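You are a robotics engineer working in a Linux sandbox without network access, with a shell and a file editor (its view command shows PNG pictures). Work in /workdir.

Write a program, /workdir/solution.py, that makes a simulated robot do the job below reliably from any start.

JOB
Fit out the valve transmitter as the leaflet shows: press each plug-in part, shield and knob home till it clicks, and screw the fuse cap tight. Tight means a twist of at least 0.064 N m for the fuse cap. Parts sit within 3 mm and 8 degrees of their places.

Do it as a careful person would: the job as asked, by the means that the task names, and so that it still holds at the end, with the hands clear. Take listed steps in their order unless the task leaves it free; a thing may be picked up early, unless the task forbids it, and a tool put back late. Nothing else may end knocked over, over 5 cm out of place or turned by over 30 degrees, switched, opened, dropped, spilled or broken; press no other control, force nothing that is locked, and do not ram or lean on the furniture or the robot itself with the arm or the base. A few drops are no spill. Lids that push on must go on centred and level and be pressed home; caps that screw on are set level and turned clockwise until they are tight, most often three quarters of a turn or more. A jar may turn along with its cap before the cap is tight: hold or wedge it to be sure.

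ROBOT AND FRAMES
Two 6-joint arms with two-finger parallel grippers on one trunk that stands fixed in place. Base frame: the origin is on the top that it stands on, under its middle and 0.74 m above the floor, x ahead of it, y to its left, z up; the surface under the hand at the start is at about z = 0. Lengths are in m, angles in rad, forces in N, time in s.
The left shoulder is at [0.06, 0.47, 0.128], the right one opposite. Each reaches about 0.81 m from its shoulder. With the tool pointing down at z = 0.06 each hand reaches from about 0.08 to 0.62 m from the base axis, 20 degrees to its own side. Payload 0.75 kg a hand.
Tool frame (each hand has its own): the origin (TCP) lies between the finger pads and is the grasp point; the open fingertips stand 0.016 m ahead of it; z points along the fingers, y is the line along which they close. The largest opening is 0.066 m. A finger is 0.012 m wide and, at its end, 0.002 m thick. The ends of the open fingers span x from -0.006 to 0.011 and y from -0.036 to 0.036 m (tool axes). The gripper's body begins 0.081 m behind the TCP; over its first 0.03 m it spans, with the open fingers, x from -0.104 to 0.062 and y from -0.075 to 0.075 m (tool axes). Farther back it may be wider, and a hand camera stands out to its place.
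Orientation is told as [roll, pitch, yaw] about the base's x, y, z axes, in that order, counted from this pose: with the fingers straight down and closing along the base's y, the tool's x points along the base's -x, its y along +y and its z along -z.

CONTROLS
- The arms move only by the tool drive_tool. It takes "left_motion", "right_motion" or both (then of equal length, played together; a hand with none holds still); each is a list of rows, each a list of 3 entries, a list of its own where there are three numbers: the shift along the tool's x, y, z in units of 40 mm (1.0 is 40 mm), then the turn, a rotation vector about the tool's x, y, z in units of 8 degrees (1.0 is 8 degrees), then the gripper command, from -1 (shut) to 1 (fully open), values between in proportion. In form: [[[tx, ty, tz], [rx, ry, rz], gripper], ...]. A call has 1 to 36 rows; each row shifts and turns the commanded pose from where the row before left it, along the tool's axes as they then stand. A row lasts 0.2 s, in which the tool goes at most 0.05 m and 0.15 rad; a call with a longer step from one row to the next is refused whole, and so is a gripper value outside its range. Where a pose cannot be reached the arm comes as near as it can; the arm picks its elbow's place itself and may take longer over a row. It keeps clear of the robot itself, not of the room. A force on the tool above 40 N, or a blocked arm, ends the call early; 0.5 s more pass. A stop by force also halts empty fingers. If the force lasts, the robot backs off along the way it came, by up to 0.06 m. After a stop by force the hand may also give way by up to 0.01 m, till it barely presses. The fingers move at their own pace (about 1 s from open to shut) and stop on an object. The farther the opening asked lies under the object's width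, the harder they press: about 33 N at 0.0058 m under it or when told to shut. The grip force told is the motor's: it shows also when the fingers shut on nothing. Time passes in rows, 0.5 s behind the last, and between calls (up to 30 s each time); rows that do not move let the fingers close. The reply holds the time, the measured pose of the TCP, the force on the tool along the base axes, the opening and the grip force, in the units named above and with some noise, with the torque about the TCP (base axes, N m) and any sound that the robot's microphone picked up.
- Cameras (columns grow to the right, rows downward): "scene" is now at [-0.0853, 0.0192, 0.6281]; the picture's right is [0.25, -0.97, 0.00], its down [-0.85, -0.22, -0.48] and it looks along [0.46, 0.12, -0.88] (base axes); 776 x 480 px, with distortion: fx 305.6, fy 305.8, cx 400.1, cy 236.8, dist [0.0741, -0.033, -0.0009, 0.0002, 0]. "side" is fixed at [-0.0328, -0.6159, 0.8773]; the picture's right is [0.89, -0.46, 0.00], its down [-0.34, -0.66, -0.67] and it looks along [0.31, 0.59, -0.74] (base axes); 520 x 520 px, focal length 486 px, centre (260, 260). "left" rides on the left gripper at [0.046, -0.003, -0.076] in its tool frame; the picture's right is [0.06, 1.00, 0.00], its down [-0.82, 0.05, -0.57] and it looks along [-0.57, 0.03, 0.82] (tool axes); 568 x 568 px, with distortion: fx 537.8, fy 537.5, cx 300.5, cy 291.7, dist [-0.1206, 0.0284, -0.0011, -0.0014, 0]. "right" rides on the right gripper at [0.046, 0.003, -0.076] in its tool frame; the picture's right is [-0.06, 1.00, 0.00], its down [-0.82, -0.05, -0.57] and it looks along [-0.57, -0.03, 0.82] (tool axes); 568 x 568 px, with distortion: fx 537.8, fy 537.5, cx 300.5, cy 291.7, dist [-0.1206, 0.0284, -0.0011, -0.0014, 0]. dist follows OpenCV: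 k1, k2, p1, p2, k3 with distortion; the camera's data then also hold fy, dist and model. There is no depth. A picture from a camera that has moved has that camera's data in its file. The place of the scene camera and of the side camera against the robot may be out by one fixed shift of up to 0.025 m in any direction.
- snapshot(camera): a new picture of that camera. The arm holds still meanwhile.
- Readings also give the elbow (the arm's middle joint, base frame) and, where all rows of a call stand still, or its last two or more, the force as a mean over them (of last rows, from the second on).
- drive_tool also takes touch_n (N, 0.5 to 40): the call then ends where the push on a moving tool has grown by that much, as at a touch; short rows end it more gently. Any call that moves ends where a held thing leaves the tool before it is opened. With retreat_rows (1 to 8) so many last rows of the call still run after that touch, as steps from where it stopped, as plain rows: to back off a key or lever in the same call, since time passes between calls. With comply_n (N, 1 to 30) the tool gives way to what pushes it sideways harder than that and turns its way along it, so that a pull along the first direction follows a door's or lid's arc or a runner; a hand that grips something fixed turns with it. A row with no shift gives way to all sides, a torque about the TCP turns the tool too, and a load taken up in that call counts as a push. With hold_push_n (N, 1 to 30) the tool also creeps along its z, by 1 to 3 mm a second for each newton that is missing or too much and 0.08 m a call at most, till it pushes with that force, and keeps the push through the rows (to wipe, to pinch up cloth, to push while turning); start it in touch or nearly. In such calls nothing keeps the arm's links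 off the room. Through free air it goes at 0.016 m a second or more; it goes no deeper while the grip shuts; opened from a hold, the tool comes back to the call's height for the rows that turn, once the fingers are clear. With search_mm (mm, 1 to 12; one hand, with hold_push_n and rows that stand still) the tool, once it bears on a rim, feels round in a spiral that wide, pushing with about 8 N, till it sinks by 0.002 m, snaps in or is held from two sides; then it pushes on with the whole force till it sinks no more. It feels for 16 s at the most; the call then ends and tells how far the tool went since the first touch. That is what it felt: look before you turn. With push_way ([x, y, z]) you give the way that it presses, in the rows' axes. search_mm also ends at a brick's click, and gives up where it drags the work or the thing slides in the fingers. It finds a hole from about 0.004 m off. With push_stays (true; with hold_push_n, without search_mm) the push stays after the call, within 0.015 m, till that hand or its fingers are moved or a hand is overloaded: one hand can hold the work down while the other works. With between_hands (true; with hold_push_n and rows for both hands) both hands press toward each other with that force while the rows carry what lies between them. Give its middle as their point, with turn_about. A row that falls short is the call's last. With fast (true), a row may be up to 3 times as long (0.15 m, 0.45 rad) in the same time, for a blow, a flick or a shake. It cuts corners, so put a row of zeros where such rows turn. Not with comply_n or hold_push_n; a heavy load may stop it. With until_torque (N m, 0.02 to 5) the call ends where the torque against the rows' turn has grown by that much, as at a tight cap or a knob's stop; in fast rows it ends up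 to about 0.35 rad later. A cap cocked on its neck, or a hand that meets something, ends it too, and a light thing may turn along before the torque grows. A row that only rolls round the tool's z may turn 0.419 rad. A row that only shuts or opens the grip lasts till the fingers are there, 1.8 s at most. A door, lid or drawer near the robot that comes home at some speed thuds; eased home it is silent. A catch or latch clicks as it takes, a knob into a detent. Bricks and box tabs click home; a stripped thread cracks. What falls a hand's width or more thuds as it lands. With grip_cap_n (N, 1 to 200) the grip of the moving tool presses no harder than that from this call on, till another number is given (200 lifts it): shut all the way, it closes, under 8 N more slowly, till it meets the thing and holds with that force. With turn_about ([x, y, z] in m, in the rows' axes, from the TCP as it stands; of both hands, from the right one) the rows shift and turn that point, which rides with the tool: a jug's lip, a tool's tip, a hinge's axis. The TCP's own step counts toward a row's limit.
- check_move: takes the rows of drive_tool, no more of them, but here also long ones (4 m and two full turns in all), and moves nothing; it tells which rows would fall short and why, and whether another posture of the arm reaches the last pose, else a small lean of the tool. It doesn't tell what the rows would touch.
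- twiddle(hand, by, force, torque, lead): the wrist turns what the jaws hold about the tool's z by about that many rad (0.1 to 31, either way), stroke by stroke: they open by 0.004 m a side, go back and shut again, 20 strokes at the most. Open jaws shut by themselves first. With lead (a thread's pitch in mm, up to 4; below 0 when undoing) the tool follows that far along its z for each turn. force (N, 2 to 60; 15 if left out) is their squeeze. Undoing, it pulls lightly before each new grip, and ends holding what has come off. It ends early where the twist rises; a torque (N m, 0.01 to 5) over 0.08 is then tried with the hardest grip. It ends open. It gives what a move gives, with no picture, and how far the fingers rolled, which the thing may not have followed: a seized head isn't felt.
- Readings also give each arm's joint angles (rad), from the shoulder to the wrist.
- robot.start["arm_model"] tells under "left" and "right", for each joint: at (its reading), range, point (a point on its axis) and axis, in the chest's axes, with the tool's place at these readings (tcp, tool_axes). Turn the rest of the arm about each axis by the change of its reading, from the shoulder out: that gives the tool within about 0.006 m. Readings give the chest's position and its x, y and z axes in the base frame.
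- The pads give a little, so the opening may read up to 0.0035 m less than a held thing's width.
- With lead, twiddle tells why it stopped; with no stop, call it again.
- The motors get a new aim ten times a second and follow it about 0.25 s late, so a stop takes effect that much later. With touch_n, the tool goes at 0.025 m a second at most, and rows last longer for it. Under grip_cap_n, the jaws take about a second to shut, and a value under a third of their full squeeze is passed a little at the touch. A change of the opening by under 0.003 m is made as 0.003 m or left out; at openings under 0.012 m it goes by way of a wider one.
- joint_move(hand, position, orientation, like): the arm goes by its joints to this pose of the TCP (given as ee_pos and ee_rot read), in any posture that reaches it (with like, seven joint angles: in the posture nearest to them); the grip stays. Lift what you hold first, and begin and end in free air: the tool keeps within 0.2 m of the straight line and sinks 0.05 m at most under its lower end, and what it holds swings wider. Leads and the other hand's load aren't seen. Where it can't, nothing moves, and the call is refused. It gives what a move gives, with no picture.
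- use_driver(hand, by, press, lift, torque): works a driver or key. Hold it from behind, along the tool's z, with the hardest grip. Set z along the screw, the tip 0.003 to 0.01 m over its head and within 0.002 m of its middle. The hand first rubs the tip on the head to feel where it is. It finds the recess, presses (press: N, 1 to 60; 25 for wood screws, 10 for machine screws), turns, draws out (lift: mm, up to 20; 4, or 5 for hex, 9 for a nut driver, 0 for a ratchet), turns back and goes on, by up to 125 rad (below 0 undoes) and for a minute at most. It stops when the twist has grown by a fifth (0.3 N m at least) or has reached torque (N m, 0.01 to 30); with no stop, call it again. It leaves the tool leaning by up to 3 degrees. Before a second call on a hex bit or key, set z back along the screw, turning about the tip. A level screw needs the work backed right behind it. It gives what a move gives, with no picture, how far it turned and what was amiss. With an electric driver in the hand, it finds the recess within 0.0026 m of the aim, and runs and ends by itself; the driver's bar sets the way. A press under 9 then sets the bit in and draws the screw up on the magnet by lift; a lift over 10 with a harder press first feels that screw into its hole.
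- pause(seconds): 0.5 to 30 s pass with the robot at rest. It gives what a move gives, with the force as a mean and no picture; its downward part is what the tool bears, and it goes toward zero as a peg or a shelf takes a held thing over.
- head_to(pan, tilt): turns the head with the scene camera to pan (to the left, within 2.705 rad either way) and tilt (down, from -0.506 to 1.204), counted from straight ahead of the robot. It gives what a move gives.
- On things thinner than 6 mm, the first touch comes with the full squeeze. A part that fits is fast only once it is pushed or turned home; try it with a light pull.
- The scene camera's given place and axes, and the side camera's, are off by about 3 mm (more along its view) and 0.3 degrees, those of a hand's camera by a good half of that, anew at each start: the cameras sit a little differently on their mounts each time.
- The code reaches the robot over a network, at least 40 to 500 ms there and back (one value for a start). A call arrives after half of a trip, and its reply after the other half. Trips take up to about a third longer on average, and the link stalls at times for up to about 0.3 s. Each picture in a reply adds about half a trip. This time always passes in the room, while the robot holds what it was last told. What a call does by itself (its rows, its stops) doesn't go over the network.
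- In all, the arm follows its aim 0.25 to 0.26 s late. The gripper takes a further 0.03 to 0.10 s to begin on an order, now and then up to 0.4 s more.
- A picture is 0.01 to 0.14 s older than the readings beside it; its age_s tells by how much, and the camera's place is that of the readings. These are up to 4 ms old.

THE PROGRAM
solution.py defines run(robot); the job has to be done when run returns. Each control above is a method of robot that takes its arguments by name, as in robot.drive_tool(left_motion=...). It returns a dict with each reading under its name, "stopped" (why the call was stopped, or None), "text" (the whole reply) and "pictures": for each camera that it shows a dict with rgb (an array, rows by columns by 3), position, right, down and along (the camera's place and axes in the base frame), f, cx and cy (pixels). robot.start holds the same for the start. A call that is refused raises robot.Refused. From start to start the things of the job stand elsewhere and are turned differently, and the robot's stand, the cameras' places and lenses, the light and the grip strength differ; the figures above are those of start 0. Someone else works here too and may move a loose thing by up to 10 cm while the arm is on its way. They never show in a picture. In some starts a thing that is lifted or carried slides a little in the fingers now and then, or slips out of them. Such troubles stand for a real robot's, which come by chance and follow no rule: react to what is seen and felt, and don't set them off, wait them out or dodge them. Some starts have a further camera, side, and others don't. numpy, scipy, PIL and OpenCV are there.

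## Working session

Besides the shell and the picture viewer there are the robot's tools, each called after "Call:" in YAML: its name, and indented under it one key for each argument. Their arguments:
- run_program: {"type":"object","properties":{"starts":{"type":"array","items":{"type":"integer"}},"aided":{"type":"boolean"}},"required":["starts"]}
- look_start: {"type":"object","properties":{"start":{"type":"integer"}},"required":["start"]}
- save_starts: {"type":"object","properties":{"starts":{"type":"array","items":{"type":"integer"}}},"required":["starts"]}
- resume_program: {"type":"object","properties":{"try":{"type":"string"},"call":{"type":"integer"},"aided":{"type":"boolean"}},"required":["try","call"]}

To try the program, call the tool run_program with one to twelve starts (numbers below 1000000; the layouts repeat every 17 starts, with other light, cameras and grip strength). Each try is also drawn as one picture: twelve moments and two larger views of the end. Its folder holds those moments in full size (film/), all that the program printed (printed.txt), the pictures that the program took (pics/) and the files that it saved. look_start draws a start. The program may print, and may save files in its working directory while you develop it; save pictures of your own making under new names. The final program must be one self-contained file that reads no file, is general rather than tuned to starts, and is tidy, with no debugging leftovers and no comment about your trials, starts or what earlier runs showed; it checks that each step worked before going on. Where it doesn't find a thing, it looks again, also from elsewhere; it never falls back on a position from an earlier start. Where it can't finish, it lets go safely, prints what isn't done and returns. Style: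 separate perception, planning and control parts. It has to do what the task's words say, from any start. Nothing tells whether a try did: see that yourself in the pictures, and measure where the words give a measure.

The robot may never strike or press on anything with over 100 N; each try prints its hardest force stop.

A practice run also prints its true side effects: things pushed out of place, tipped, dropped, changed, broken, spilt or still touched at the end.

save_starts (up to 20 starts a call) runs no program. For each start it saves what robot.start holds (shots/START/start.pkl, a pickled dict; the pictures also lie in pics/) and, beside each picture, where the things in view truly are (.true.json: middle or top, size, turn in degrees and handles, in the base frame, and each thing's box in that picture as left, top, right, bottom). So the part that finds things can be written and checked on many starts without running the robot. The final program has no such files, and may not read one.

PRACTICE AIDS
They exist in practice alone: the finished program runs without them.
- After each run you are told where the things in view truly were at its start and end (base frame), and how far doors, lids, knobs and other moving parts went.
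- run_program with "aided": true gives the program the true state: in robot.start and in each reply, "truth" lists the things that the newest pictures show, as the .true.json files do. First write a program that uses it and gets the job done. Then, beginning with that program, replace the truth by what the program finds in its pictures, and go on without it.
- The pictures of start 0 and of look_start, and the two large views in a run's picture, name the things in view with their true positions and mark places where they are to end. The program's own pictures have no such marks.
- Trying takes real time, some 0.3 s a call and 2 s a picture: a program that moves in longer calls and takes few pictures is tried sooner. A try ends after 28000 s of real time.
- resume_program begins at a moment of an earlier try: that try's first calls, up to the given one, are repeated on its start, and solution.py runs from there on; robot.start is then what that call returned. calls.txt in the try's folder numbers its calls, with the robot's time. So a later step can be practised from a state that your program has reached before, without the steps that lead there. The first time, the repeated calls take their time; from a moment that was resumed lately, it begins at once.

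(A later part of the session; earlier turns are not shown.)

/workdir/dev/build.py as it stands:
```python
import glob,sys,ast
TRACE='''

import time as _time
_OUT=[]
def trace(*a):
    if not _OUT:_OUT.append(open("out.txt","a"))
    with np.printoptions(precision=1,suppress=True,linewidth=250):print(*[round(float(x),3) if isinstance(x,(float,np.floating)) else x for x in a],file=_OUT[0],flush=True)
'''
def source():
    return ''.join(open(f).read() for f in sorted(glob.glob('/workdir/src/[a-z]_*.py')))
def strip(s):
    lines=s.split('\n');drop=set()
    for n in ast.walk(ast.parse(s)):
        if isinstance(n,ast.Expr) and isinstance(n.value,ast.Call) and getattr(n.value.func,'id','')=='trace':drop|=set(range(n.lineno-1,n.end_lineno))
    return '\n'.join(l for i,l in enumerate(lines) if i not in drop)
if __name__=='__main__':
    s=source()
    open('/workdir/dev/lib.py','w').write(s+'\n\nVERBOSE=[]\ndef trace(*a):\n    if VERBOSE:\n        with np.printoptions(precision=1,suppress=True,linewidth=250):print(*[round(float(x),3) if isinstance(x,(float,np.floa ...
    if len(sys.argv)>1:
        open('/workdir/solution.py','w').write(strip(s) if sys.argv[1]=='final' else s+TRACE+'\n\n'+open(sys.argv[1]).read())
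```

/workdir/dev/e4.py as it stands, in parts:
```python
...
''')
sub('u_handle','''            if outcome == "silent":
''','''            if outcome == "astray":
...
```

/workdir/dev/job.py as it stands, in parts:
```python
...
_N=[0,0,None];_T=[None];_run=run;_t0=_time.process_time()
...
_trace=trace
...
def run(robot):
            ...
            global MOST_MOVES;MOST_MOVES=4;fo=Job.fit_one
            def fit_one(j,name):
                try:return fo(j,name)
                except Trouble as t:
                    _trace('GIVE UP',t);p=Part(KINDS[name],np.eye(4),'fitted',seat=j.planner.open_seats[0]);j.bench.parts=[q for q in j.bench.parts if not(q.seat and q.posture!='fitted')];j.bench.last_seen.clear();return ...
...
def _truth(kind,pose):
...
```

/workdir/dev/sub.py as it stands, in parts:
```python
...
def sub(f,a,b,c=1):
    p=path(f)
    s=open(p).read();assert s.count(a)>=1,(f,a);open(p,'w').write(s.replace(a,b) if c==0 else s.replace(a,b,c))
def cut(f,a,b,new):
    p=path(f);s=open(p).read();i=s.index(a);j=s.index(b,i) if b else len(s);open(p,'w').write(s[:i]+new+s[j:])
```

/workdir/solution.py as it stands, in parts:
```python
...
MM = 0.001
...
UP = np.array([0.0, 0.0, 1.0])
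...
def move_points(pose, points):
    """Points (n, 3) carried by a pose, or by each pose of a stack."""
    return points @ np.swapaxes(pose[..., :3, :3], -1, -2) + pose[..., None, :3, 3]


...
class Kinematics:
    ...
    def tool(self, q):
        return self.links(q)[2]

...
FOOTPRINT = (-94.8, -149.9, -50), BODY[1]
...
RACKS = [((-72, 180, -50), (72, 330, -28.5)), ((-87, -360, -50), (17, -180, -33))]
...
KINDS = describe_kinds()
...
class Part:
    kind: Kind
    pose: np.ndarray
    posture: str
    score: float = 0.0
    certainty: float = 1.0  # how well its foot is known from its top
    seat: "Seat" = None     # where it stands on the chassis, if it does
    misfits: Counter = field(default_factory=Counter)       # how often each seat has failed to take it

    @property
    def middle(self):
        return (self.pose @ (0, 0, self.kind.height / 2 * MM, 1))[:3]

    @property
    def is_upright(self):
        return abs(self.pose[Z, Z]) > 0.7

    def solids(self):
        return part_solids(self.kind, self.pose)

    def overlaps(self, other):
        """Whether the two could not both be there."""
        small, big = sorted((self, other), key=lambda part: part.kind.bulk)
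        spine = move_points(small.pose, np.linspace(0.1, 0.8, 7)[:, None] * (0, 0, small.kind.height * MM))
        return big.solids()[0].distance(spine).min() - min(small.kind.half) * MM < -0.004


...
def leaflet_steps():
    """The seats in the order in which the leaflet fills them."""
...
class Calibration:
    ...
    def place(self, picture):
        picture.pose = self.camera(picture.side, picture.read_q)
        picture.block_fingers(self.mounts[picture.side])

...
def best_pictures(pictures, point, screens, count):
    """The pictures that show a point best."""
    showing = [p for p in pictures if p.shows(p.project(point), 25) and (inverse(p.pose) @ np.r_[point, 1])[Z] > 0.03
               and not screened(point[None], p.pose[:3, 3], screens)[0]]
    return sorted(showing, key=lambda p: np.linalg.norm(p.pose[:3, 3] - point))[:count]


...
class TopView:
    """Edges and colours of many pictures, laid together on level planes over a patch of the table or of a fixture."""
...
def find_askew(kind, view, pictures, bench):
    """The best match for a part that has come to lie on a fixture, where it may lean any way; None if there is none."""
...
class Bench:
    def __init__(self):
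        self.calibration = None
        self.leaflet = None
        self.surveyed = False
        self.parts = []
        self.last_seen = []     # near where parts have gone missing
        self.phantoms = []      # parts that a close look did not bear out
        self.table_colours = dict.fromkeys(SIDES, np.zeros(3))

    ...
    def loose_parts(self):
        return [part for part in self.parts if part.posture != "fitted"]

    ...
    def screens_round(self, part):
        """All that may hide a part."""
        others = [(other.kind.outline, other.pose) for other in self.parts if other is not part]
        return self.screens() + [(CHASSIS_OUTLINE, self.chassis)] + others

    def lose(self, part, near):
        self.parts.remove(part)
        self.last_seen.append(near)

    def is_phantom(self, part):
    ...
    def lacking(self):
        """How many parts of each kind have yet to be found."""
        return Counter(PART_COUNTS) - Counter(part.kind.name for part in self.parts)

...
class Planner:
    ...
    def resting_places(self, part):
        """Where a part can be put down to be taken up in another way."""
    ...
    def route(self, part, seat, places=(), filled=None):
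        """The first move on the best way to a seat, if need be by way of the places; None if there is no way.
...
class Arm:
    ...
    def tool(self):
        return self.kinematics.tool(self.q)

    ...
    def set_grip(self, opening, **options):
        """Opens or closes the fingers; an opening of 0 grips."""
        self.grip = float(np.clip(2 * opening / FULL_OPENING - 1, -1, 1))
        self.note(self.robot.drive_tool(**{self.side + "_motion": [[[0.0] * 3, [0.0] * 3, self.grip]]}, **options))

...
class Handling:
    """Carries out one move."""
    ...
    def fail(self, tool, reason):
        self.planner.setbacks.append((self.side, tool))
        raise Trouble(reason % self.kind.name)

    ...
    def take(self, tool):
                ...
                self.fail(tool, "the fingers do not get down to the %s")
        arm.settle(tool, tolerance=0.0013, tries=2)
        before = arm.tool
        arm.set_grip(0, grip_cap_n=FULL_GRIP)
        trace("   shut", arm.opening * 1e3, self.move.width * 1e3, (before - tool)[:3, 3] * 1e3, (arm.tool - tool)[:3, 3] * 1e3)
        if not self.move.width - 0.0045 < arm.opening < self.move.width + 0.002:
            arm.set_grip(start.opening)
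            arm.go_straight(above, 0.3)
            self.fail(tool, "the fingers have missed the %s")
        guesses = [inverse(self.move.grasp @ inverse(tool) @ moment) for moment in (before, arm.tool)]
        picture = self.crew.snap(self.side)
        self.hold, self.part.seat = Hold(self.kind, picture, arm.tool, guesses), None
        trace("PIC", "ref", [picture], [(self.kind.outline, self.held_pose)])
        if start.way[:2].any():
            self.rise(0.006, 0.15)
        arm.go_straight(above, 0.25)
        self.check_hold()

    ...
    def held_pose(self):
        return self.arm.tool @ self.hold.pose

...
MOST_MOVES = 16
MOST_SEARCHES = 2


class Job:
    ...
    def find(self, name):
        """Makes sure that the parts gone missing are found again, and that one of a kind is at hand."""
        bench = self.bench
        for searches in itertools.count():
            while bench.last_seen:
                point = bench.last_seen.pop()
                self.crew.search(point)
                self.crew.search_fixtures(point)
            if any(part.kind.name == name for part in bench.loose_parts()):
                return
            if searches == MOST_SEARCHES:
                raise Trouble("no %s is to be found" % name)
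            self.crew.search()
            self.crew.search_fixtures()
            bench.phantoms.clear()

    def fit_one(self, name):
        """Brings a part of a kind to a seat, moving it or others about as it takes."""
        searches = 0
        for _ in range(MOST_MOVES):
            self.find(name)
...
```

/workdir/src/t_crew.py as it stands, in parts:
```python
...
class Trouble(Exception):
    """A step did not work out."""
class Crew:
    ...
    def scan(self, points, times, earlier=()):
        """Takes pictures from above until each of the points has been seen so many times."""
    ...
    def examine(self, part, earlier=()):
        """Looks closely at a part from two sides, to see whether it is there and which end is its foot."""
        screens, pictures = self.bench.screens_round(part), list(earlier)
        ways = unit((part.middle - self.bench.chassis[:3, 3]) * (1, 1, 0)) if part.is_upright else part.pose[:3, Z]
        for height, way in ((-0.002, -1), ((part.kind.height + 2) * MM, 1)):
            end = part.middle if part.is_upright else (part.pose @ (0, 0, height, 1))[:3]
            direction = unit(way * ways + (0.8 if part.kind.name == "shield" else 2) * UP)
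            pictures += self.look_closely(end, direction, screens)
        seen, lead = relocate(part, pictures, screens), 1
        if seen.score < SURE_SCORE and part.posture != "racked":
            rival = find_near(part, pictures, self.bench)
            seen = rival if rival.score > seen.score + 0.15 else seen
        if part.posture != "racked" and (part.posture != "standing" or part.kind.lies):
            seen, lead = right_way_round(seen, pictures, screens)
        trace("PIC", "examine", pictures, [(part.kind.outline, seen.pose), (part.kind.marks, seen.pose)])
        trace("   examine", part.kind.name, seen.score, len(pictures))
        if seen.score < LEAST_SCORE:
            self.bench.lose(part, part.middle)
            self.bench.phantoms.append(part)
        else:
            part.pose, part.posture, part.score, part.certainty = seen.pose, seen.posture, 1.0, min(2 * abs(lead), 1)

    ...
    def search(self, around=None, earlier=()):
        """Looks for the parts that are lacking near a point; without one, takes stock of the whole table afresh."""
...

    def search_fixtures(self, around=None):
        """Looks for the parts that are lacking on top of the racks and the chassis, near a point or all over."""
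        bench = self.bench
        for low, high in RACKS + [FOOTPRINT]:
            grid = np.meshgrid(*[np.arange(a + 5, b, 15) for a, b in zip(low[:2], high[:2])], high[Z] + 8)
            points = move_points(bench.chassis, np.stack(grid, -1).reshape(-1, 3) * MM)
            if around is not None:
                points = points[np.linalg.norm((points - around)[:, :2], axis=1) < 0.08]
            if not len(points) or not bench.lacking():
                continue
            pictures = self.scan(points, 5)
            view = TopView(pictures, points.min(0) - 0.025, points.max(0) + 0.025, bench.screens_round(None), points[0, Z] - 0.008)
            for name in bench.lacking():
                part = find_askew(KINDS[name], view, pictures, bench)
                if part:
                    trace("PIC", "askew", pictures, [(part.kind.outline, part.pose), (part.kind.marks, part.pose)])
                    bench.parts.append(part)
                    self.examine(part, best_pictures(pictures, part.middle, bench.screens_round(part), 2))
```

```bash
cd /workdir/dev && export OMP_NUM_THREADS=1 OPENBLAS_NUM_THREADS=1; cat > e8.py <<'EOF'
from sub import *
sub('k_bench','''     # near where parts have gone missing''','''     # the kinds of the parts that have gone missing, each with the point near which it did''')
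sub('k_bench','''        self.last_seen.append(near)
''','''        self.last_seen.append((part.kind, near))

    def write_off(self, part):
        """Gives up a part that has turned out not to be where it seemed to be."""
        self.lose(part, part.middle)
        self.phantoms.append(part)
''')
sub('t_crew','''            self.bench.lose(part, part.middle)
            self.bench.phantoms.append(part)
''','''            self.bench.write_off(part)
''')
cut('t_crew','''    def search_fixtures(''',None,'''    def search_fixtures(self, kind, around=None):
        """Looks for a part that is lacking on top of the racks and the chassis, near a point or all over."""
        bench, screens = self.bench, self.bench.screens_round(None)
        for low, high in RACKS + [FOOTPRINT]:
            grid = np.meshgrid(*[np.arange(a + 5, b, 15) for a, b in zip(low[:2], high[:2])], high[Z] + 8)
            points = move_points(bench.chassis, np.stack(grid, -1).reshape(-1, 3) * MM)
            if around is not None:
                points = points[np.linalg.norm((points - around)[:, :2], axis=1) < 0.08]
            if len(points) and kind.name in bench.lacking():
                pictures = self.scan(points, 5)
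                view = TopView(pictures, points.min(0) - 0.025, points.max(0) + 0.025, screens, points[0, Z] - 0.008)
                part = find_askew(kind, view, pictures, bench)
                if part:
                    trace("PIC", "askew", pictures, [(part.kind.outline, part.pose), (part.kind.marks, part.pose)])
                    bench.parts.append(part)
                    self.examine(part, best_pictures(pictures, part.middle, screens, 2))
''')
cut('w_job','''        for searches in itertools.count():''','''    def fit_one''','''        for searches in itertools.count():
            for _ in range(MOST_LOOKS):
                if bench.last_seen:
                    kind, point = bench.last_seen.pop()
                    self.crew.search(point)
                    self.crew.search_fixtures(kind, point)
            bench.last_seen.clear()
            if any(part.kind.name == name for part in bench.loose_parts()):
                return
            if searches == MOST_SEARCHES:
                raise Trouble("no %s is to be found" % name)
            self.crew.search()
            bench.phantoms.clear()
            if searches:
                self.crew.search_fixtures(KINDS[name])

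''')
sub('w_job','''MOST_SEARCHES = 2
''','''MOST_LOOKS, MOST_SEARCHES = 4, 2
''')
sub('e_parts','''    misfits: Counter''','''    misses: int = 0         # how often the fingers have shut on its place in vain
    misfits: Counter''')
sub('u_handle','''            self.fail(tool, "the fingers have missed the %s")
''','''            self.part.misses += 1
            if self.part.misses > 2:
                self.bench.write_off(self.part)
            self.fail(tool, "the fingers have missed the %s")
''')
EOF
cat sub.py; python e8.py; cat > x15.py <<'EOF'
_sv=Job.survey;_fo=Job.fit_one;_ch=Handling.check_hold;_D=Counter();MOST_MOVES=8;MOST_SEARCHES=0
def _survey(j):
    _sv(j);A=list(j.planner.open_seats);j.planner.open_seats[:]=[A[i] for i in (14,15,17,5,11)]
Job.survey=_survey;Planner.put_aside=lambda s,part:s.route(part,next(x for x in leaflet_steps() if x.kind==part.kind.name),s.resting_places(part),[])
def _fit(j,name):
    try:return _fo(j,name)
    except Trouble as t:
        _trace('GIVE UP',t);p=Part(KINDS[name],np.eye(4),'fitted',seat=j.planner.open_seats[0]);j.bench.last_seen.clear();return p
Job.fit_one=_fit
def _check(h,was_pushed=False):
    n=h.kind.name;at=h.arm.tool[:3,3];h.k=getattr(h,'k',0)+1
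    drop=(h.k==1 and h.part.posture=='racked') if 'crystal' in n else (h.k==2 and h.move.place.seat)
    if drop and not _D[n]:
        _D[n]+=1;_trace('DROP',n,h.held_pose[:3,3]*1e3);h.arm.set_grip(h.move.width+0.006);h.arm.set_grip(0)
    return _ch(h,was_pushed)
Handling.check_hold=_check
_tr=trace
def trace(*a):
    if a[0]=='PIC' and a[1] in('askew','examine') and a[2]:
        t=_truth(KINDS[_N[1]],a[3][0][1]);_trace('   TRUE',a[1],t and t[0]*1e3,t and t[1:],np.degrees(np.arccos(a[3][0][1][2,2])))
    if a[0]=='search' and _T[0]:
        T=_T[0];T=T['things'] if isinstance(T,dict) else T;_trace('search',a[1:4],[(t['centre'],t.get('tilt')) for t in T if _N[1] and _N[1] in t['name']]);return
    _tr(*a)
EOF
cat job.py x15.py > ../tmp/x.py; cd ..; python dev/build.py tmp/x.py; python -c "import ast;ast.parse(open('solution.py').read())"; tail -25 src/t_crew.py | head -8
```

```text
def path(f):return f if f.startswith('/') else '/workdir/src/'+f+('' if f.endswith('.py') else '.py')
def sub(f,a,b,c=1):
    p=path(f)
    s=open(p).read();assert s.count(a)>=1,(f,a);open(p,'w').write(s.replace(a,b) if c==0 else s.replace(a,b,c))
def cut(f,a,b,new):
    p=path(f);s=open(p).read();i=s.index(a);j=s.index(b,i) if b else len(s);open(p,'w').write(s[:i]+new+s[j:])
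        view = TopView(pictures, points.min(0) - 0.02, points.max(0) + 0.02, bench.screens())
        for any_posture in (False, True) if earlier else (True,):
            bench.parts += find_parts(view, pictures, bench, any_posture)
        bench.surveyed = True
        for part in bench.loose_parts():
            if part.score < SURE_SCORE:
                self.examine(part)
        trace("search", around, len(pictures), dict(bench.lacking()), [(p.kind.name, p.posture, round(p.score, 2)) for p in bench.loose_parts()])
```

Call:
run_program:
  starts: [35,36,29,32,33,65,51,58]
  aided: true

```text
start 35: the program ran to its end; ended at 1794 s after 637 calls; force stops 0; side effects: none; picture: runs/040_start35/film.png
truly, at the start (base frame, m): anode cooler middle [0.155, 0.091, 0.009], turned -124.0 degrees; anode cooler middle [0.297, 0.44, 0.009], turned -73.0 degrees; cartridge fuse middle [0.255, -0.497, 0.019], turned -92.0 degrees; output valve middle [0.492, 0.13, 0.018], turned 34.0 degrees; output valve middle [0.482, 0.279, 0.018], turned 102.0 degrees; tank coil middle [0.202, 0.315, 0.015], turned 167.0 degrees; antenna relay middle [0.49, 0.058, 0.014], turned -40.0 degrees; small valve middle [0.474, -0.471, 0.01], turned 149.0 degrees; valve shield middle [0.496, -0.022, 0.016], turned -171.0 degrees; small valve middle [0.418, -0.315, 0.01], turned 175.0 degrees; valve shield middle [0.152, -0.092, 0.016], turned 117.0 degrees; small valve middle [0.176, -0.195, 0.01], turned 161.0 degrees; valve shield middle [0.507, -0.292, 0.016], turned 82.0 degrees; red crystal middle [0.297, -0.502, 0.005], turned 8.0 degrees; yellow crystal middle [0.189, -0.468, 0.005], turned 82.0 degrees; blue crystal middle [0.167, -0.315, 0.005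], turned -92.0 degrees
truly, at the end (base frame, m): anode cooler middle [0.155, 0.091, 0.009], turned -124.0 degrees; anode cooler middle [0.297, 0.44, 0.009], turned -73.0 degrees; cartridge fuse middle [0.255, -0.497, 0.019], turned -92.0 degrees; output valve middle [0.492, 0.13, 0.018], turned 34.0 degrees; output valve middle [0.482, 0.279, 0.018], turned 102.0 degrees; tank coil middle [0.202, 0.315, 0.015], turned 167.0 degrees; antenna relay middle [0.335, 0.062, 0.072], turned 180.0 degrees; small valve middle [0.342, 0.008, 0.077], turned -71.0 degrees; valve shield middle [0.496, -0.022, 0.016], turned -171.0 degrees; small valve middle [0.418, -0.315, 0.01], turned 175.0 degrees; valve shield middle [0.152, -0.092, 0.016], turned 117.0 degrees; small valve middle [0.176, -0.195, 0.01], turned 161.0 degrees; valve shield middle [0.507, -0.292, 0.016], turned 82.0 degrees; red crystal middle [0.286, 0.108, 0.064], turned 90.0 degrees; yellow crystal middle [0.286, 0.058, 0.064], turned 89.0 degrees; blue crystal middle [0.167, -0.315, 0.005], turned -92.0 degrees

start 36: the program ran to its end; ended at 365 s after 127 calls; force stops 0; side effects: none; picture: runs/040_start36/film.png
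truly, at the start (base frame, m): anode cooler middle [0.154, 0.082, 0.009], turned -42.0 degrees; anode cooler middle [0.102, 0.158, 0.009], turned -122.0 degrees; cartridge fuse middle [0.207, -0.072, 0.019], turned 34.0 degrees; output valve middle [0.512, 0.434, 0.018], turned -178.0 degrees; output valve middle [0.562, 0.27, 0.018], turned -4.0 degrees; tank coil middle [0.457, 0.177, 0.015], turned -170.0 degrees; antenna relay middle [0.225, 0.43, 0.014], turned -59.0 degrees; small valve middle [0.164, 0.003, 0.01], turned 92.0 degrees; valve shield middle [0.126, -0.31, 0.016], turned 107.0 degrees; small valve middle [0.539, -0.309, 0.01], turned 138.0 degrees; valve shield middle [0.479, -0.185, 0.016], turned 173.0 degrees; small valve middle [0.183, -0.118, 0.01], turned 87.0 degrees; valve shield middle [0.406, -0.298, 0.016], turned -160.0 degrees; red crystal middle [0.481, -0.268, 0.005], turned 84.0 degrees; yellow crystal middle [0.453, -0.353, 0.005], turned 81.0 degrees; blue crystal middle [0.495, -0.143, 0.005], turned 55.0 degrees
truly, at the end (base frame, m): anode cooler middle [0.154, 0.082, 0.009], turned -42.0 degrees; anode cooler middle [0.102, 0.158, 0.009], turned -122.0 degrees; cartridge fuse middle [0.207, -0.072, 0.019], turned 34.0 degrees; output valve middle [0.512, 0.434, 0.018], turned -178.0 degrees; output valve middle [0.562, 0.27, 0.018], turned -4.0 degrees; tank coil middle [0.457, 0.177, 0.015], turned -170.0 degrees; antenna relay middle [0.225, 0.43, 0.014], turned -59.0 degrees; small valve middle [0.164, 0.003, 0.01], turned 92.0 degrees; valve shield middle [0.126, -0.31, 0.016], turned 107.0 degrees; small valve middle [0.539, -0.309, 0.01], turned 138.0 degrees; valve shield middle [0.479, -0.185, 0.016], turned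 173.0 degrees; small valve middle [0.183, -0.118, 0.01], turned 87.0 degrees; valve shield middle [0.406, -0.298, 0.016], turned -160.0 degrees; red crystal middle [0.481, -0.268, 0.005], turned 84.0 degrees; yellow crystal middle [0.453, -0.353, 0.005], turned 81.0 degrees; blue crystal middle [0.495, -0.143, 0.005], turned 55.0 degrees
CRASH ^^^^^^^^^^^^^^^^^^^^^^^^^^^^^^^^^^^^^^^^^^^^^^^^^^^^^^^^^^^^^^^^^^^^^^^^^^^^^^^^^^^^^^^^^^^^
  File "solution.py", line 3358, in trace
    t=_truth(KINDS[_N[1]],a[3][0][1]);_trace('   TRUE',a[1],t and t[0]*1e3,t and t[1:],np.degrees(np.arccos(a[3][0][1][2,2])))
             ~~~~~^^^^^^^
KeyError: 0

start 29: the program ran to its end; ended at 2587 s after 921 calls; force stops 0; side effects: none; picture: runs/040_start29/film.png
truly, at the start (base frame, m): anode cooler middle [0.387, 0.492, 0.009], turned -42.0 degrees; anode cooler middle [0.201, 0.133, 0.009], turned -57.0 degrees; cartridge fuse middle [0.118, 0.023, 0.019], turned 7.0 degrees; output valve middle [0.297, 0.38, 0.018], turned 134.0 degrees; output valve middle [0.486, 0.323, 0.018], turned -45.0 degrees; tank coil middle [0.493, 0.216, 0.015], turned -95.0 degrees; antenna relay middle [0.495, 0.085, 0.014], turned 33.0 degrees; small valve middle [0.222, -0.488, 0.01], turned -81.0 degrees; valve shield middle [0.446, -0.366, 0.016], turned -143.0 degrees; small valve middle [0.48, -0.163, 0.01], turned -30.0 degrees; valve shield middle [0.535, -0.327, 0.016], turned 177.0 degrees; small valve middle [0.157, -0.301, 0.01], turned -164.0 degrees; valve shield middle [0.453, -0.227, 0.016], turned 0.0 degrees; red crystal middle [0.547, -0.432, 0.005], turned 136.0 degrees; yellow crystal middle [0.163, -0.242, 0.005], turned 176.0 degrees; blue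 crystal middle [0.504, -0.095, 0.005], turned -179.0 degrees
truly, at the end (base frame, m): anode cooler middle [0.387, 0.492, 0.009], turned -42.0 degrees; anode cooler middle [0.201, 0.133, 0.009], turned -57.0 degrees; cartridge fuse middle [0.118, 0.023, 0.019], turned 7.0 degrees; output valve middle [0.297, 0.38, 0.018], turned 134.0 degrees; output valve middle [0.486, 0.323, 0.018], turned -45.0 degrees; tank coil middle [0.493, 0.216, 0.015], turned -95.0 degrees; antenna relay middle [0.336, 0.062, 0.073], turned 0.0 degrees; small valve middle [0.311, 0.015, 0.06], turned 158.0 degrees; valve shield middle [0.446, -0.366, 0.016], turned -143.0 degrees; small valve middle [0.48, -0.163, 0.01], turned -30.0 degrees; valve shield middle [0.535, -0.327, 0.016], turned 177.0 degrees; small valve middle [0.342, 0.008, 0.077], turned -49.0 degrees; valve shield middle [0.453, -0.227, 0.016], turned 0.0 degrees; red crystal middle [0.286, 0.108, 0.064], turned -90.0 degrees; yellow crystal middle [0.283, -0.213, 0.015], turned -178.0 degrees; blue crystal middle [0.504, -0.095, 0.005], turned -179.0 degrees

start 32: the program ran to its end; ended at 1665 s after 603 calls; force stops 0; side effects: none; picture: runs/040_start32/film.png
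truly, at the start (base frame, m): anode cooler middle [0.209, 0.354, 0.009], turned 175.0 degrees; anode cooler middle [0.297, 0.389, 0.009], turned 93.0 degrees; cartridge fuse middle [0.424, -0.325, 0.019], turned 20.0 degrees; output valve middle [0.207, 0.042, 0.018], turned 23.0 degrees; output valve middle [0.111, 0.143, 0.018], turned -119.0 degrees; tank coil middle [0.477, 0.214, 0.015], turned -84.0 degrees; antenna relay middle [0.465, 0.354, 0.014], turned -105.0 degrees; small valve middle [0.204, -0.302, 0.01], turned 23.0 degrees; valve shield middle [0.445, -0.503, 0.016], turned 33.0 degrees; small valve middle [0.183, -0.122, 0.01], turned 160.0 degrees; valve shield middle [0.083, -0.179, 0.016], turned -107.0 degrees; small valve middle [0.527, -0.426, 0.01], turned -60.0 degrees; valve shield middle [0.392, -0.398, 0.016], turned 86.0 degrees; red crystal middle [0.465, -0.371, 0.005], turned 65.0 degrees; yellow crystal middle [0.462, -0.272, 0.005], turned -99.0 degrees; blue crystal middle [0.287, -0.482, 0.005], turned -7.0 degrees
truly, at the end (base frame, m): anode cooler middle [0.209, 0.354, 0.009], turned 175.0 degrees; anode cooler middle [0.297, 0.389, 0.009], turned 93.0 degrees; cartridge fuse middle [0.424, -0.325, 0.019], turned 20.0 degrees; output valve middle [0.207, 0.042, 0.018], turned 23.0 degrees; output valve middle [0.111, 0.143, 0.018], turned -119.0 degrees; tank coil middle [0.477, 0.214, 0.015], turned -84.0 degrees; antenna relay middle [0.336, 0.062, 0.072], turned -180.0 degrees; small valve middle [0.342, 0.008, 0.077], turned -64.0 degrees; valve shield middle [0.445, -0.503, 0.016], turned 33.0 degrees; small valve middle [0.183, -0.122, 0.01], turned 160.0 degrees; valve shield middle [0.083, -0.179, 0.016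], turned -107.0 degrees; small valve middle [0.363, 0.035, 0.06], turned -78.0 degrees; valve shield middle [0.392, -0.398, 0.016], turned 86.0 degrees; red crystal middle [0.286, 0.108, 0.064], turned -89.0 degrees; yellow crystal middle [0.286, 0.058, 0.064], turned -90.0 degrees; blue crystal middle [0.287, -0.482, 0.005], turned -7.0 degrees

start 33: the program ran to its end; ended at 1676 s after 713 calls; force stops 0; side effects: none; picture: runs/040_start33/film.png
truly, at the start (base frame, m): anode cooler middle [0.486, 0.212, 0.009], turned 150.0 degrees; anode cooler middle [0.386, 0.487, 0.009], turned -107.0 degrees; cartridge fuse middle [0.435, -0.486, 0.019], turned 52.0 degrees; output valve middle [0.247, 0.334, 0.018], turned 170.0 degrees; output valve middle [0.523, 0.341, 0.018], turned -19.0 degrees; tank coil middle [0.109, 0.195, 0.015], turned -69.0 degrees; antenna relay middle [0.38, 0.425, 0.014], turned 143.0 degrees; small valve middle [0.501, -0.473, 0.01], turned 12.0 degrees; valve shield middle [0.118, -0.093, 0.016], turned -100.0 degrees; small valve middle [0.484, -0.027, 0.01], turned 75.0 degrees; valve shield middle [0.141, -0.252, 0.016], turned -109.0 degrees; small valve middle [0.521, -0.249, 0.01], turned -123.0 degrees; valve shield middle [0.207, -0.239, 0.016], turned 88.0 degrees; red crystal middle [0.44, -0.379, 0.005], turned 81.0 degrees; yellow crystal middle [0.215, 0.028, 0.005], turned -89.0 degrees; blue crystal middle [0.433, -0.205, 0.005], turned -141.0 degrees
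truly, at the end (base frame, m): anode cooler middle [0.486, 0.212, 0.009], turned 150.0 degrees; anode cooler middle [0.386, 0.487, 0.009], turned -107.0 degrees; cartridge fuse middle [0.435, -0.486, 0.019], turned 52.0 degrees; output valve middle [0.247, 0.334, 0.018], turned 170.0 degrees; output valve middle [0.523, 0.341, 0.018], turned -19.0 degrees; tank coil middle [0.109, 0.195, 0.015], turned -69.0 degrees; antenna relay middle [0.339, 0.058, 0.076], turned -164.0 degrees; small valve middle [0.319, 0.034, 0.06], turned 87.0 degrees; valve shield middle [0.118, -0.093, 0.016], turned -100.0 degrees; small valve middle [0.484, -0.027, 0.01], turned 75.0 degrees; valve shield middle [0.141, -0.252, 0.016], turned -109.0 degrees; small valve middle [0.342, 0.008, 0.077], turned -50.0 degrees; valve shield middle [0.207, -0.239, 0.016], turned 88.0 degrees; red crystal middle [0.286, 0.108, 0.064], turned 90.0 degrees; yellow crystal middle [0.286, 0.058, 0.064], turned 90.0 degrees; blue crystal middle [0.433, -0.205, 0.005], turned -141.0 degrees

start 65: the program ran to its end; ended at 327 s after 113 calls; force stops 0; side effects: none; picture: runs/040_start65/film.png
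truly, at the start (base frame, m): anode cooler middle [0.431, 0.145, 0.009], turned -90.0 degrees; anode cooler middle [0.177, 0.433, 0.009], turned -83.0 degrees; cartridge fuse middle [0.379, -0.246, 0.019], turned -33.0 degrees; output valve middle [0.438, 0.372, 0.018], turned 3.0 degrees; output valve middle [0.293, 0.496, 0.018], turned -132.0 degrees; tank coil middle [0.509, 0.259, 0.015], turned -136.0 degrees; antenna relay middle [0.127, 0.203, 0.014], turned 170.0 degrees; small valve middle [0.449, 0.001, 0.01], turned -56.0 degrees; valve shield middle [0.391, -0.483, 0.016], turned -152.0 degrees; small valve middle [0.084, -0.07, 0.01], turned 27.0 degrees; valve shield middle [0.445, -0.078, 0.016], turned 85.0 degrees; small valve middle [0.495, -0.366, 0.01], turned -175.0 degrees; valve shield middle [0.411, -0.394, 0.016], turned 124.0 degrees; red crystal middle [0.238, -0.437, 0.005], turned -72.0 degrees; yellow crystal middle [0.309, -0.387, 0.005], turned 127.0 degrees; blue crystal middle [0.247, -0.39, 0.005], turned -106.0 degrees
truly, at the end (base frame, m): anode cooler middle [0.431, 0.145, 0.009], turned -90.0 degrees; anode cooler middle [0.177, 0.433, 0.009], turned -83.0 degrees; cartridge fuse middle [0.379, -0.246, 0.019], turned -33.0 degrees; output valve middle [0.438, 0.372, 0.018], turned 3.0 degrees; output valve middle [0.293, 0.496, 0.018], turned -132.0 degrees; tank coil middle [0.509, 0.259, 0.015], turned -136.0 degrees; antenna relay middle [0.127, 0.203, 0.014], turned 170.0 degrees; small valve middle [0.449, 0.001, 0.01], turned -56.0 degrees; valve shield middle [0.391, -0.483, 0.016], turned -152.0 degrees; small valve middle [0.084, -0.07, 0.01], turned 27.0 degrees; valve shield middle [0.445, -0.078, 0.016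], turned 85.0 degrees; small valve middle [0.495, -0.366, 0.01], turned -175.0 degrees; valve shield middle [0.411, -0.394, 0.016], turned 124.0 degrees; red crystal middle [0.238, -0.437, 0.005], turned -72.0 degrees; yellow crystal middle [0.309, -0.387, 0.005], turned 127.0 degrees; blue crystal middle [0.247, -0.39, 0.005], turned -106.0 degrees
CRASH ^^^^^^^^^^^^^^^^^^^^^^^^^^^^^^^^^^^^^^^^^^^^^^^^^^^^^^^^^^^^^^^^^^^^^^^^^^^^^^^^^^^^^^^^^^^^
  File "solution.py", line 3358, in trace
    t=_truth(KINDS[_N[1]],a[3][0][1]);_trace('   TRUE',a[1],t and t[0]*1e3,t and t[1:],np.degrees(np.arccos(a[3][0][1][2,2])))
             ~~~~~^^^^^^^
KeyError: 0

start 51: the program ran to its end; ended at 371 s after 126 calls; force stops 0; side effects: none; picture: runs/040_start51/film.png
truly, at the start (base frame, m): anode cooler middle [0.233, 0.463, 0.009], turned -68.0 degrees; anode cooler middle [0.364, 0.475, 0.009], turned 40.0 degrees; cartridge fuse middle [0.209, -0.063, 0.019], turned -1.0 degrees; output valve middle [0.466, 0.317, 0.021], turned 21.0 degrees; output valve middle [0.225, 0.368, 0.018], turned -106.0 degrees; tank coil middle [0.481, 0.246, 0.015], turned 177.0 degrees; antenna relay middle [0.312, 0.423, 0.014], turned 89.0 degrees; small valve middle [0.565, -0.373, 0.01], turned 108.0 degrees; valve shield middle [0.484, -0.22, 0.016], turned 55.0 degrees; small valve middle [0.488, -0.096, 0.01], turned 81.0 degrees; valve shield middle [0.129, -0.13, 0.016], turned 157.0 degrees; small valve middle [0.129, -0.25, 0.01], turned 45.0 degrees; valve shield middle [0.395, -0.262, 0.016], turned -80.0 degrees; red crystal middle [0.336, -0.416, 0.005], turned -82.0 degrees; yellow crystal middle [0.194, -0.167, 0.005], turned -97.0 degrees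; blue crystal middle [0.432, -0.157, 0.005], turned 110.0 degrees
truly, at the end (base frame, m): anode cooler middle [0.233, 0.463, 0.009], turned -68.0 degrees; anode cooler middle [0.364, 0.475, 0.009], turned 40.0 degrees; cartridge fuse middle [0.209, -0.063, 0.019], turned -1.0 degrees; output valve middle [0.466, 0.317, 0.021], turned 21.0 degrees; output valve middle [0.225, 0.368, 0.018], turned -106.0 degrees; tank coil middle [0.481, 0.246, 0.015], turned 177.0 degrees; antenna relay middle [0.312, 0.423, 0.014], turned 89.0 degrees; small valve middle [0.565, -0.373, 0.01], turned 108.0 degrees; valve shield middle [0.484, -0.22, 0.016], turned 55.0 degrees; small valve middle [0.488, -0.096, 0.01], turned 81.0 degrees; valve shield middle [0.129, -0.13, 0.016], turned 157.0 degrees; small valve middle [0.129, -0.25, 0.01], turned 45.0 degrees; valve shield middle [0.395, -0.262, 0.016], turned -80.0 degrees; red crystal middle [0.336, -0.416, 0.005], turned -82.0 degrees; yellow crystal middle [0.194, -0.167, 0.005], turned -97.0 degrees; blue crystal middle [0.432, -0.157, 0.005], turned 110.0 degrees
CRASH ^^^^^^^^^^^^^^^^^^^^^^^^^^^^^^^^^^^^^^^^^^^^^^^^^^^^^^^^^^^^^^^^^^^^^^^^^^^^^^^^^^^^^^^^^^^^
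  File "solution.py", line 3358, in trace
    t=_truth(KINDS[_N[1]],a[3][0][1]);_trace('   TRUE',a[1],t and t[0]*1e3,t and t[1:],np.degrees(np.arccos(a[3][0][1][2,2])))
             ~~~~~^^^^^^^
KeyError: 0

start 58: the program ran to its end; ended at 1692 s after 587 calls; force stops 0; side effects: none; picture: runs/040_start58/film.png
truly, at the start (base frame, m): anode cooler middle [0.193, 0.178, 0.009], turned -111.0 degrees; anode cooler middle [0.593, 0.36, 0.009], turned -121.0 degrees; cartridge fuse middle [0.262, -0.468, 0.019], turned 165.0 degrees; output valve middle [0.488, 0.125, 0.018], turned -31.0 degrees; output valve middle [0.179, 0.001, 0.018], turned 17.0 degrees; tank coil middle [0.131, 0.261, 0.015], turned -173.0 degrees; antenna relay middle [0.516, 0.403, 0.014], turned 135.0 degrees; small valve middle [0.494, -0.251, 0.01], turned -154.0 degrees; valve shield middle [0.425, -0.234, 0.016], turned -110.0 degrees; small valve middle [0.53, -0.342, 0.01], turned 113.0 degrees; valve shield middle [0.147, -0.296, 0.016], turned 89.0 degrees; small valve middle [0.345, -0.432, 0.01], turned 2.0 degrees; valve shield middle [0.492, -0.108, 0.016], turned 57.0 degrees; red crystal middle [0.384, -0.357, 0.005], turned -50.0 degrees; yellow crystal middle [0.143, -0.193, 0.005], turned -105.0 degrees; blue crystal middle [0.465, -0.451, 0.005], turned 93.0 degrees
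truly, at the end (base frame, m): anode cooler middle [0.193, 0.178, 0.009], turned -111.0 degrees; anode cooler middle [0.593, 0.36, 0.009], turned -121.0 degrees; cartridge fuse middle [0.262, -0.468, 0.019], turned 165.0 degrees; output valve middle [0.488, 0.125, 0.018], turned -31.0 degrees; output valve middle [0.179, 0.001, 0.018], turned 17.0 degrees; tank coil middle [0.131, 0.261, 0.015], turned -173.0 degrees; antenna relay middle [0.337, 0.062, 0.072], turned 90.0 degrees; small valve middle [0.494, -0.251, 0.01], turned -154.0 degrees; valve shield middle [0.425, -0.234, 0.016], turned -110.0 degrees; small valve middle [0.53, -0.342, 0.01], turned 113.0 degrees; valve shield middle [0.147, -0.296, 0.016], turned 89.0 degrees; small valve middle [0.342, 0.008, 0.077], turned 47.0 degrees; valve shield middle [0.492, -0.108, 0.016], turned 57.0 degrees; red crystal middle [0.286, 0.108, 0.064], turned 89.0 degrees; yellow crystal middle [0.286, 0.058, 0.064], turned 90.0 degrees; blue crystal middle [0.465, -0.451, 0.005], turned 93.0 degrees
```

```bash
cd /workdir; ls; ls src; wc -l src/*; ls dev/resume.txt 2>/dev/null; ls runs | tail -20
```

```text
dev
pics
runs
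shots
solution.py
src
start0
tmp
a_geometry.py
b_robot.py
c_outline.py
d_chassis.py
e_parts.py
f_vision.py
h_calibration.py
i_detect.py
j_hold.py
k_bench.py
m_paths.py
n_views.py
o_grasps.py
p_routes.py
r_arm.py
t_crew.py
u_handle.py
v_cap.py
w_job.py
   121 src/a_geometry.py
   131 src/b_robot.py
    99 src/c_outline.py
   103 src/d_chassis.py
   235 src/e_parts.py
   197 src/f_vision.py
   129 src/h_calibration.py
   358 src/i_detect.py
   110 src/j_hold.py
    90 src/k_bench.py
   164 src/m_paths.py
   100 src/n_views.py
   182 src/o_grasps.py
   268 src/p_routes.py
   184 src/r_arm.py
   218 src/t_crew.py
   365 src/u_handle.py
    76 src/v_cap.py
   116 src/w_job.py
  3246 total
038_start39
038_start48
039_start29
039_start30
039_start32
039_start33
039_start34
039_start35
039_start36
039_start41
039_start56
039_start65
040_start29
040_start32
040_start33
040_start35
040_start36
040_start51
040_start58
040_start65
```

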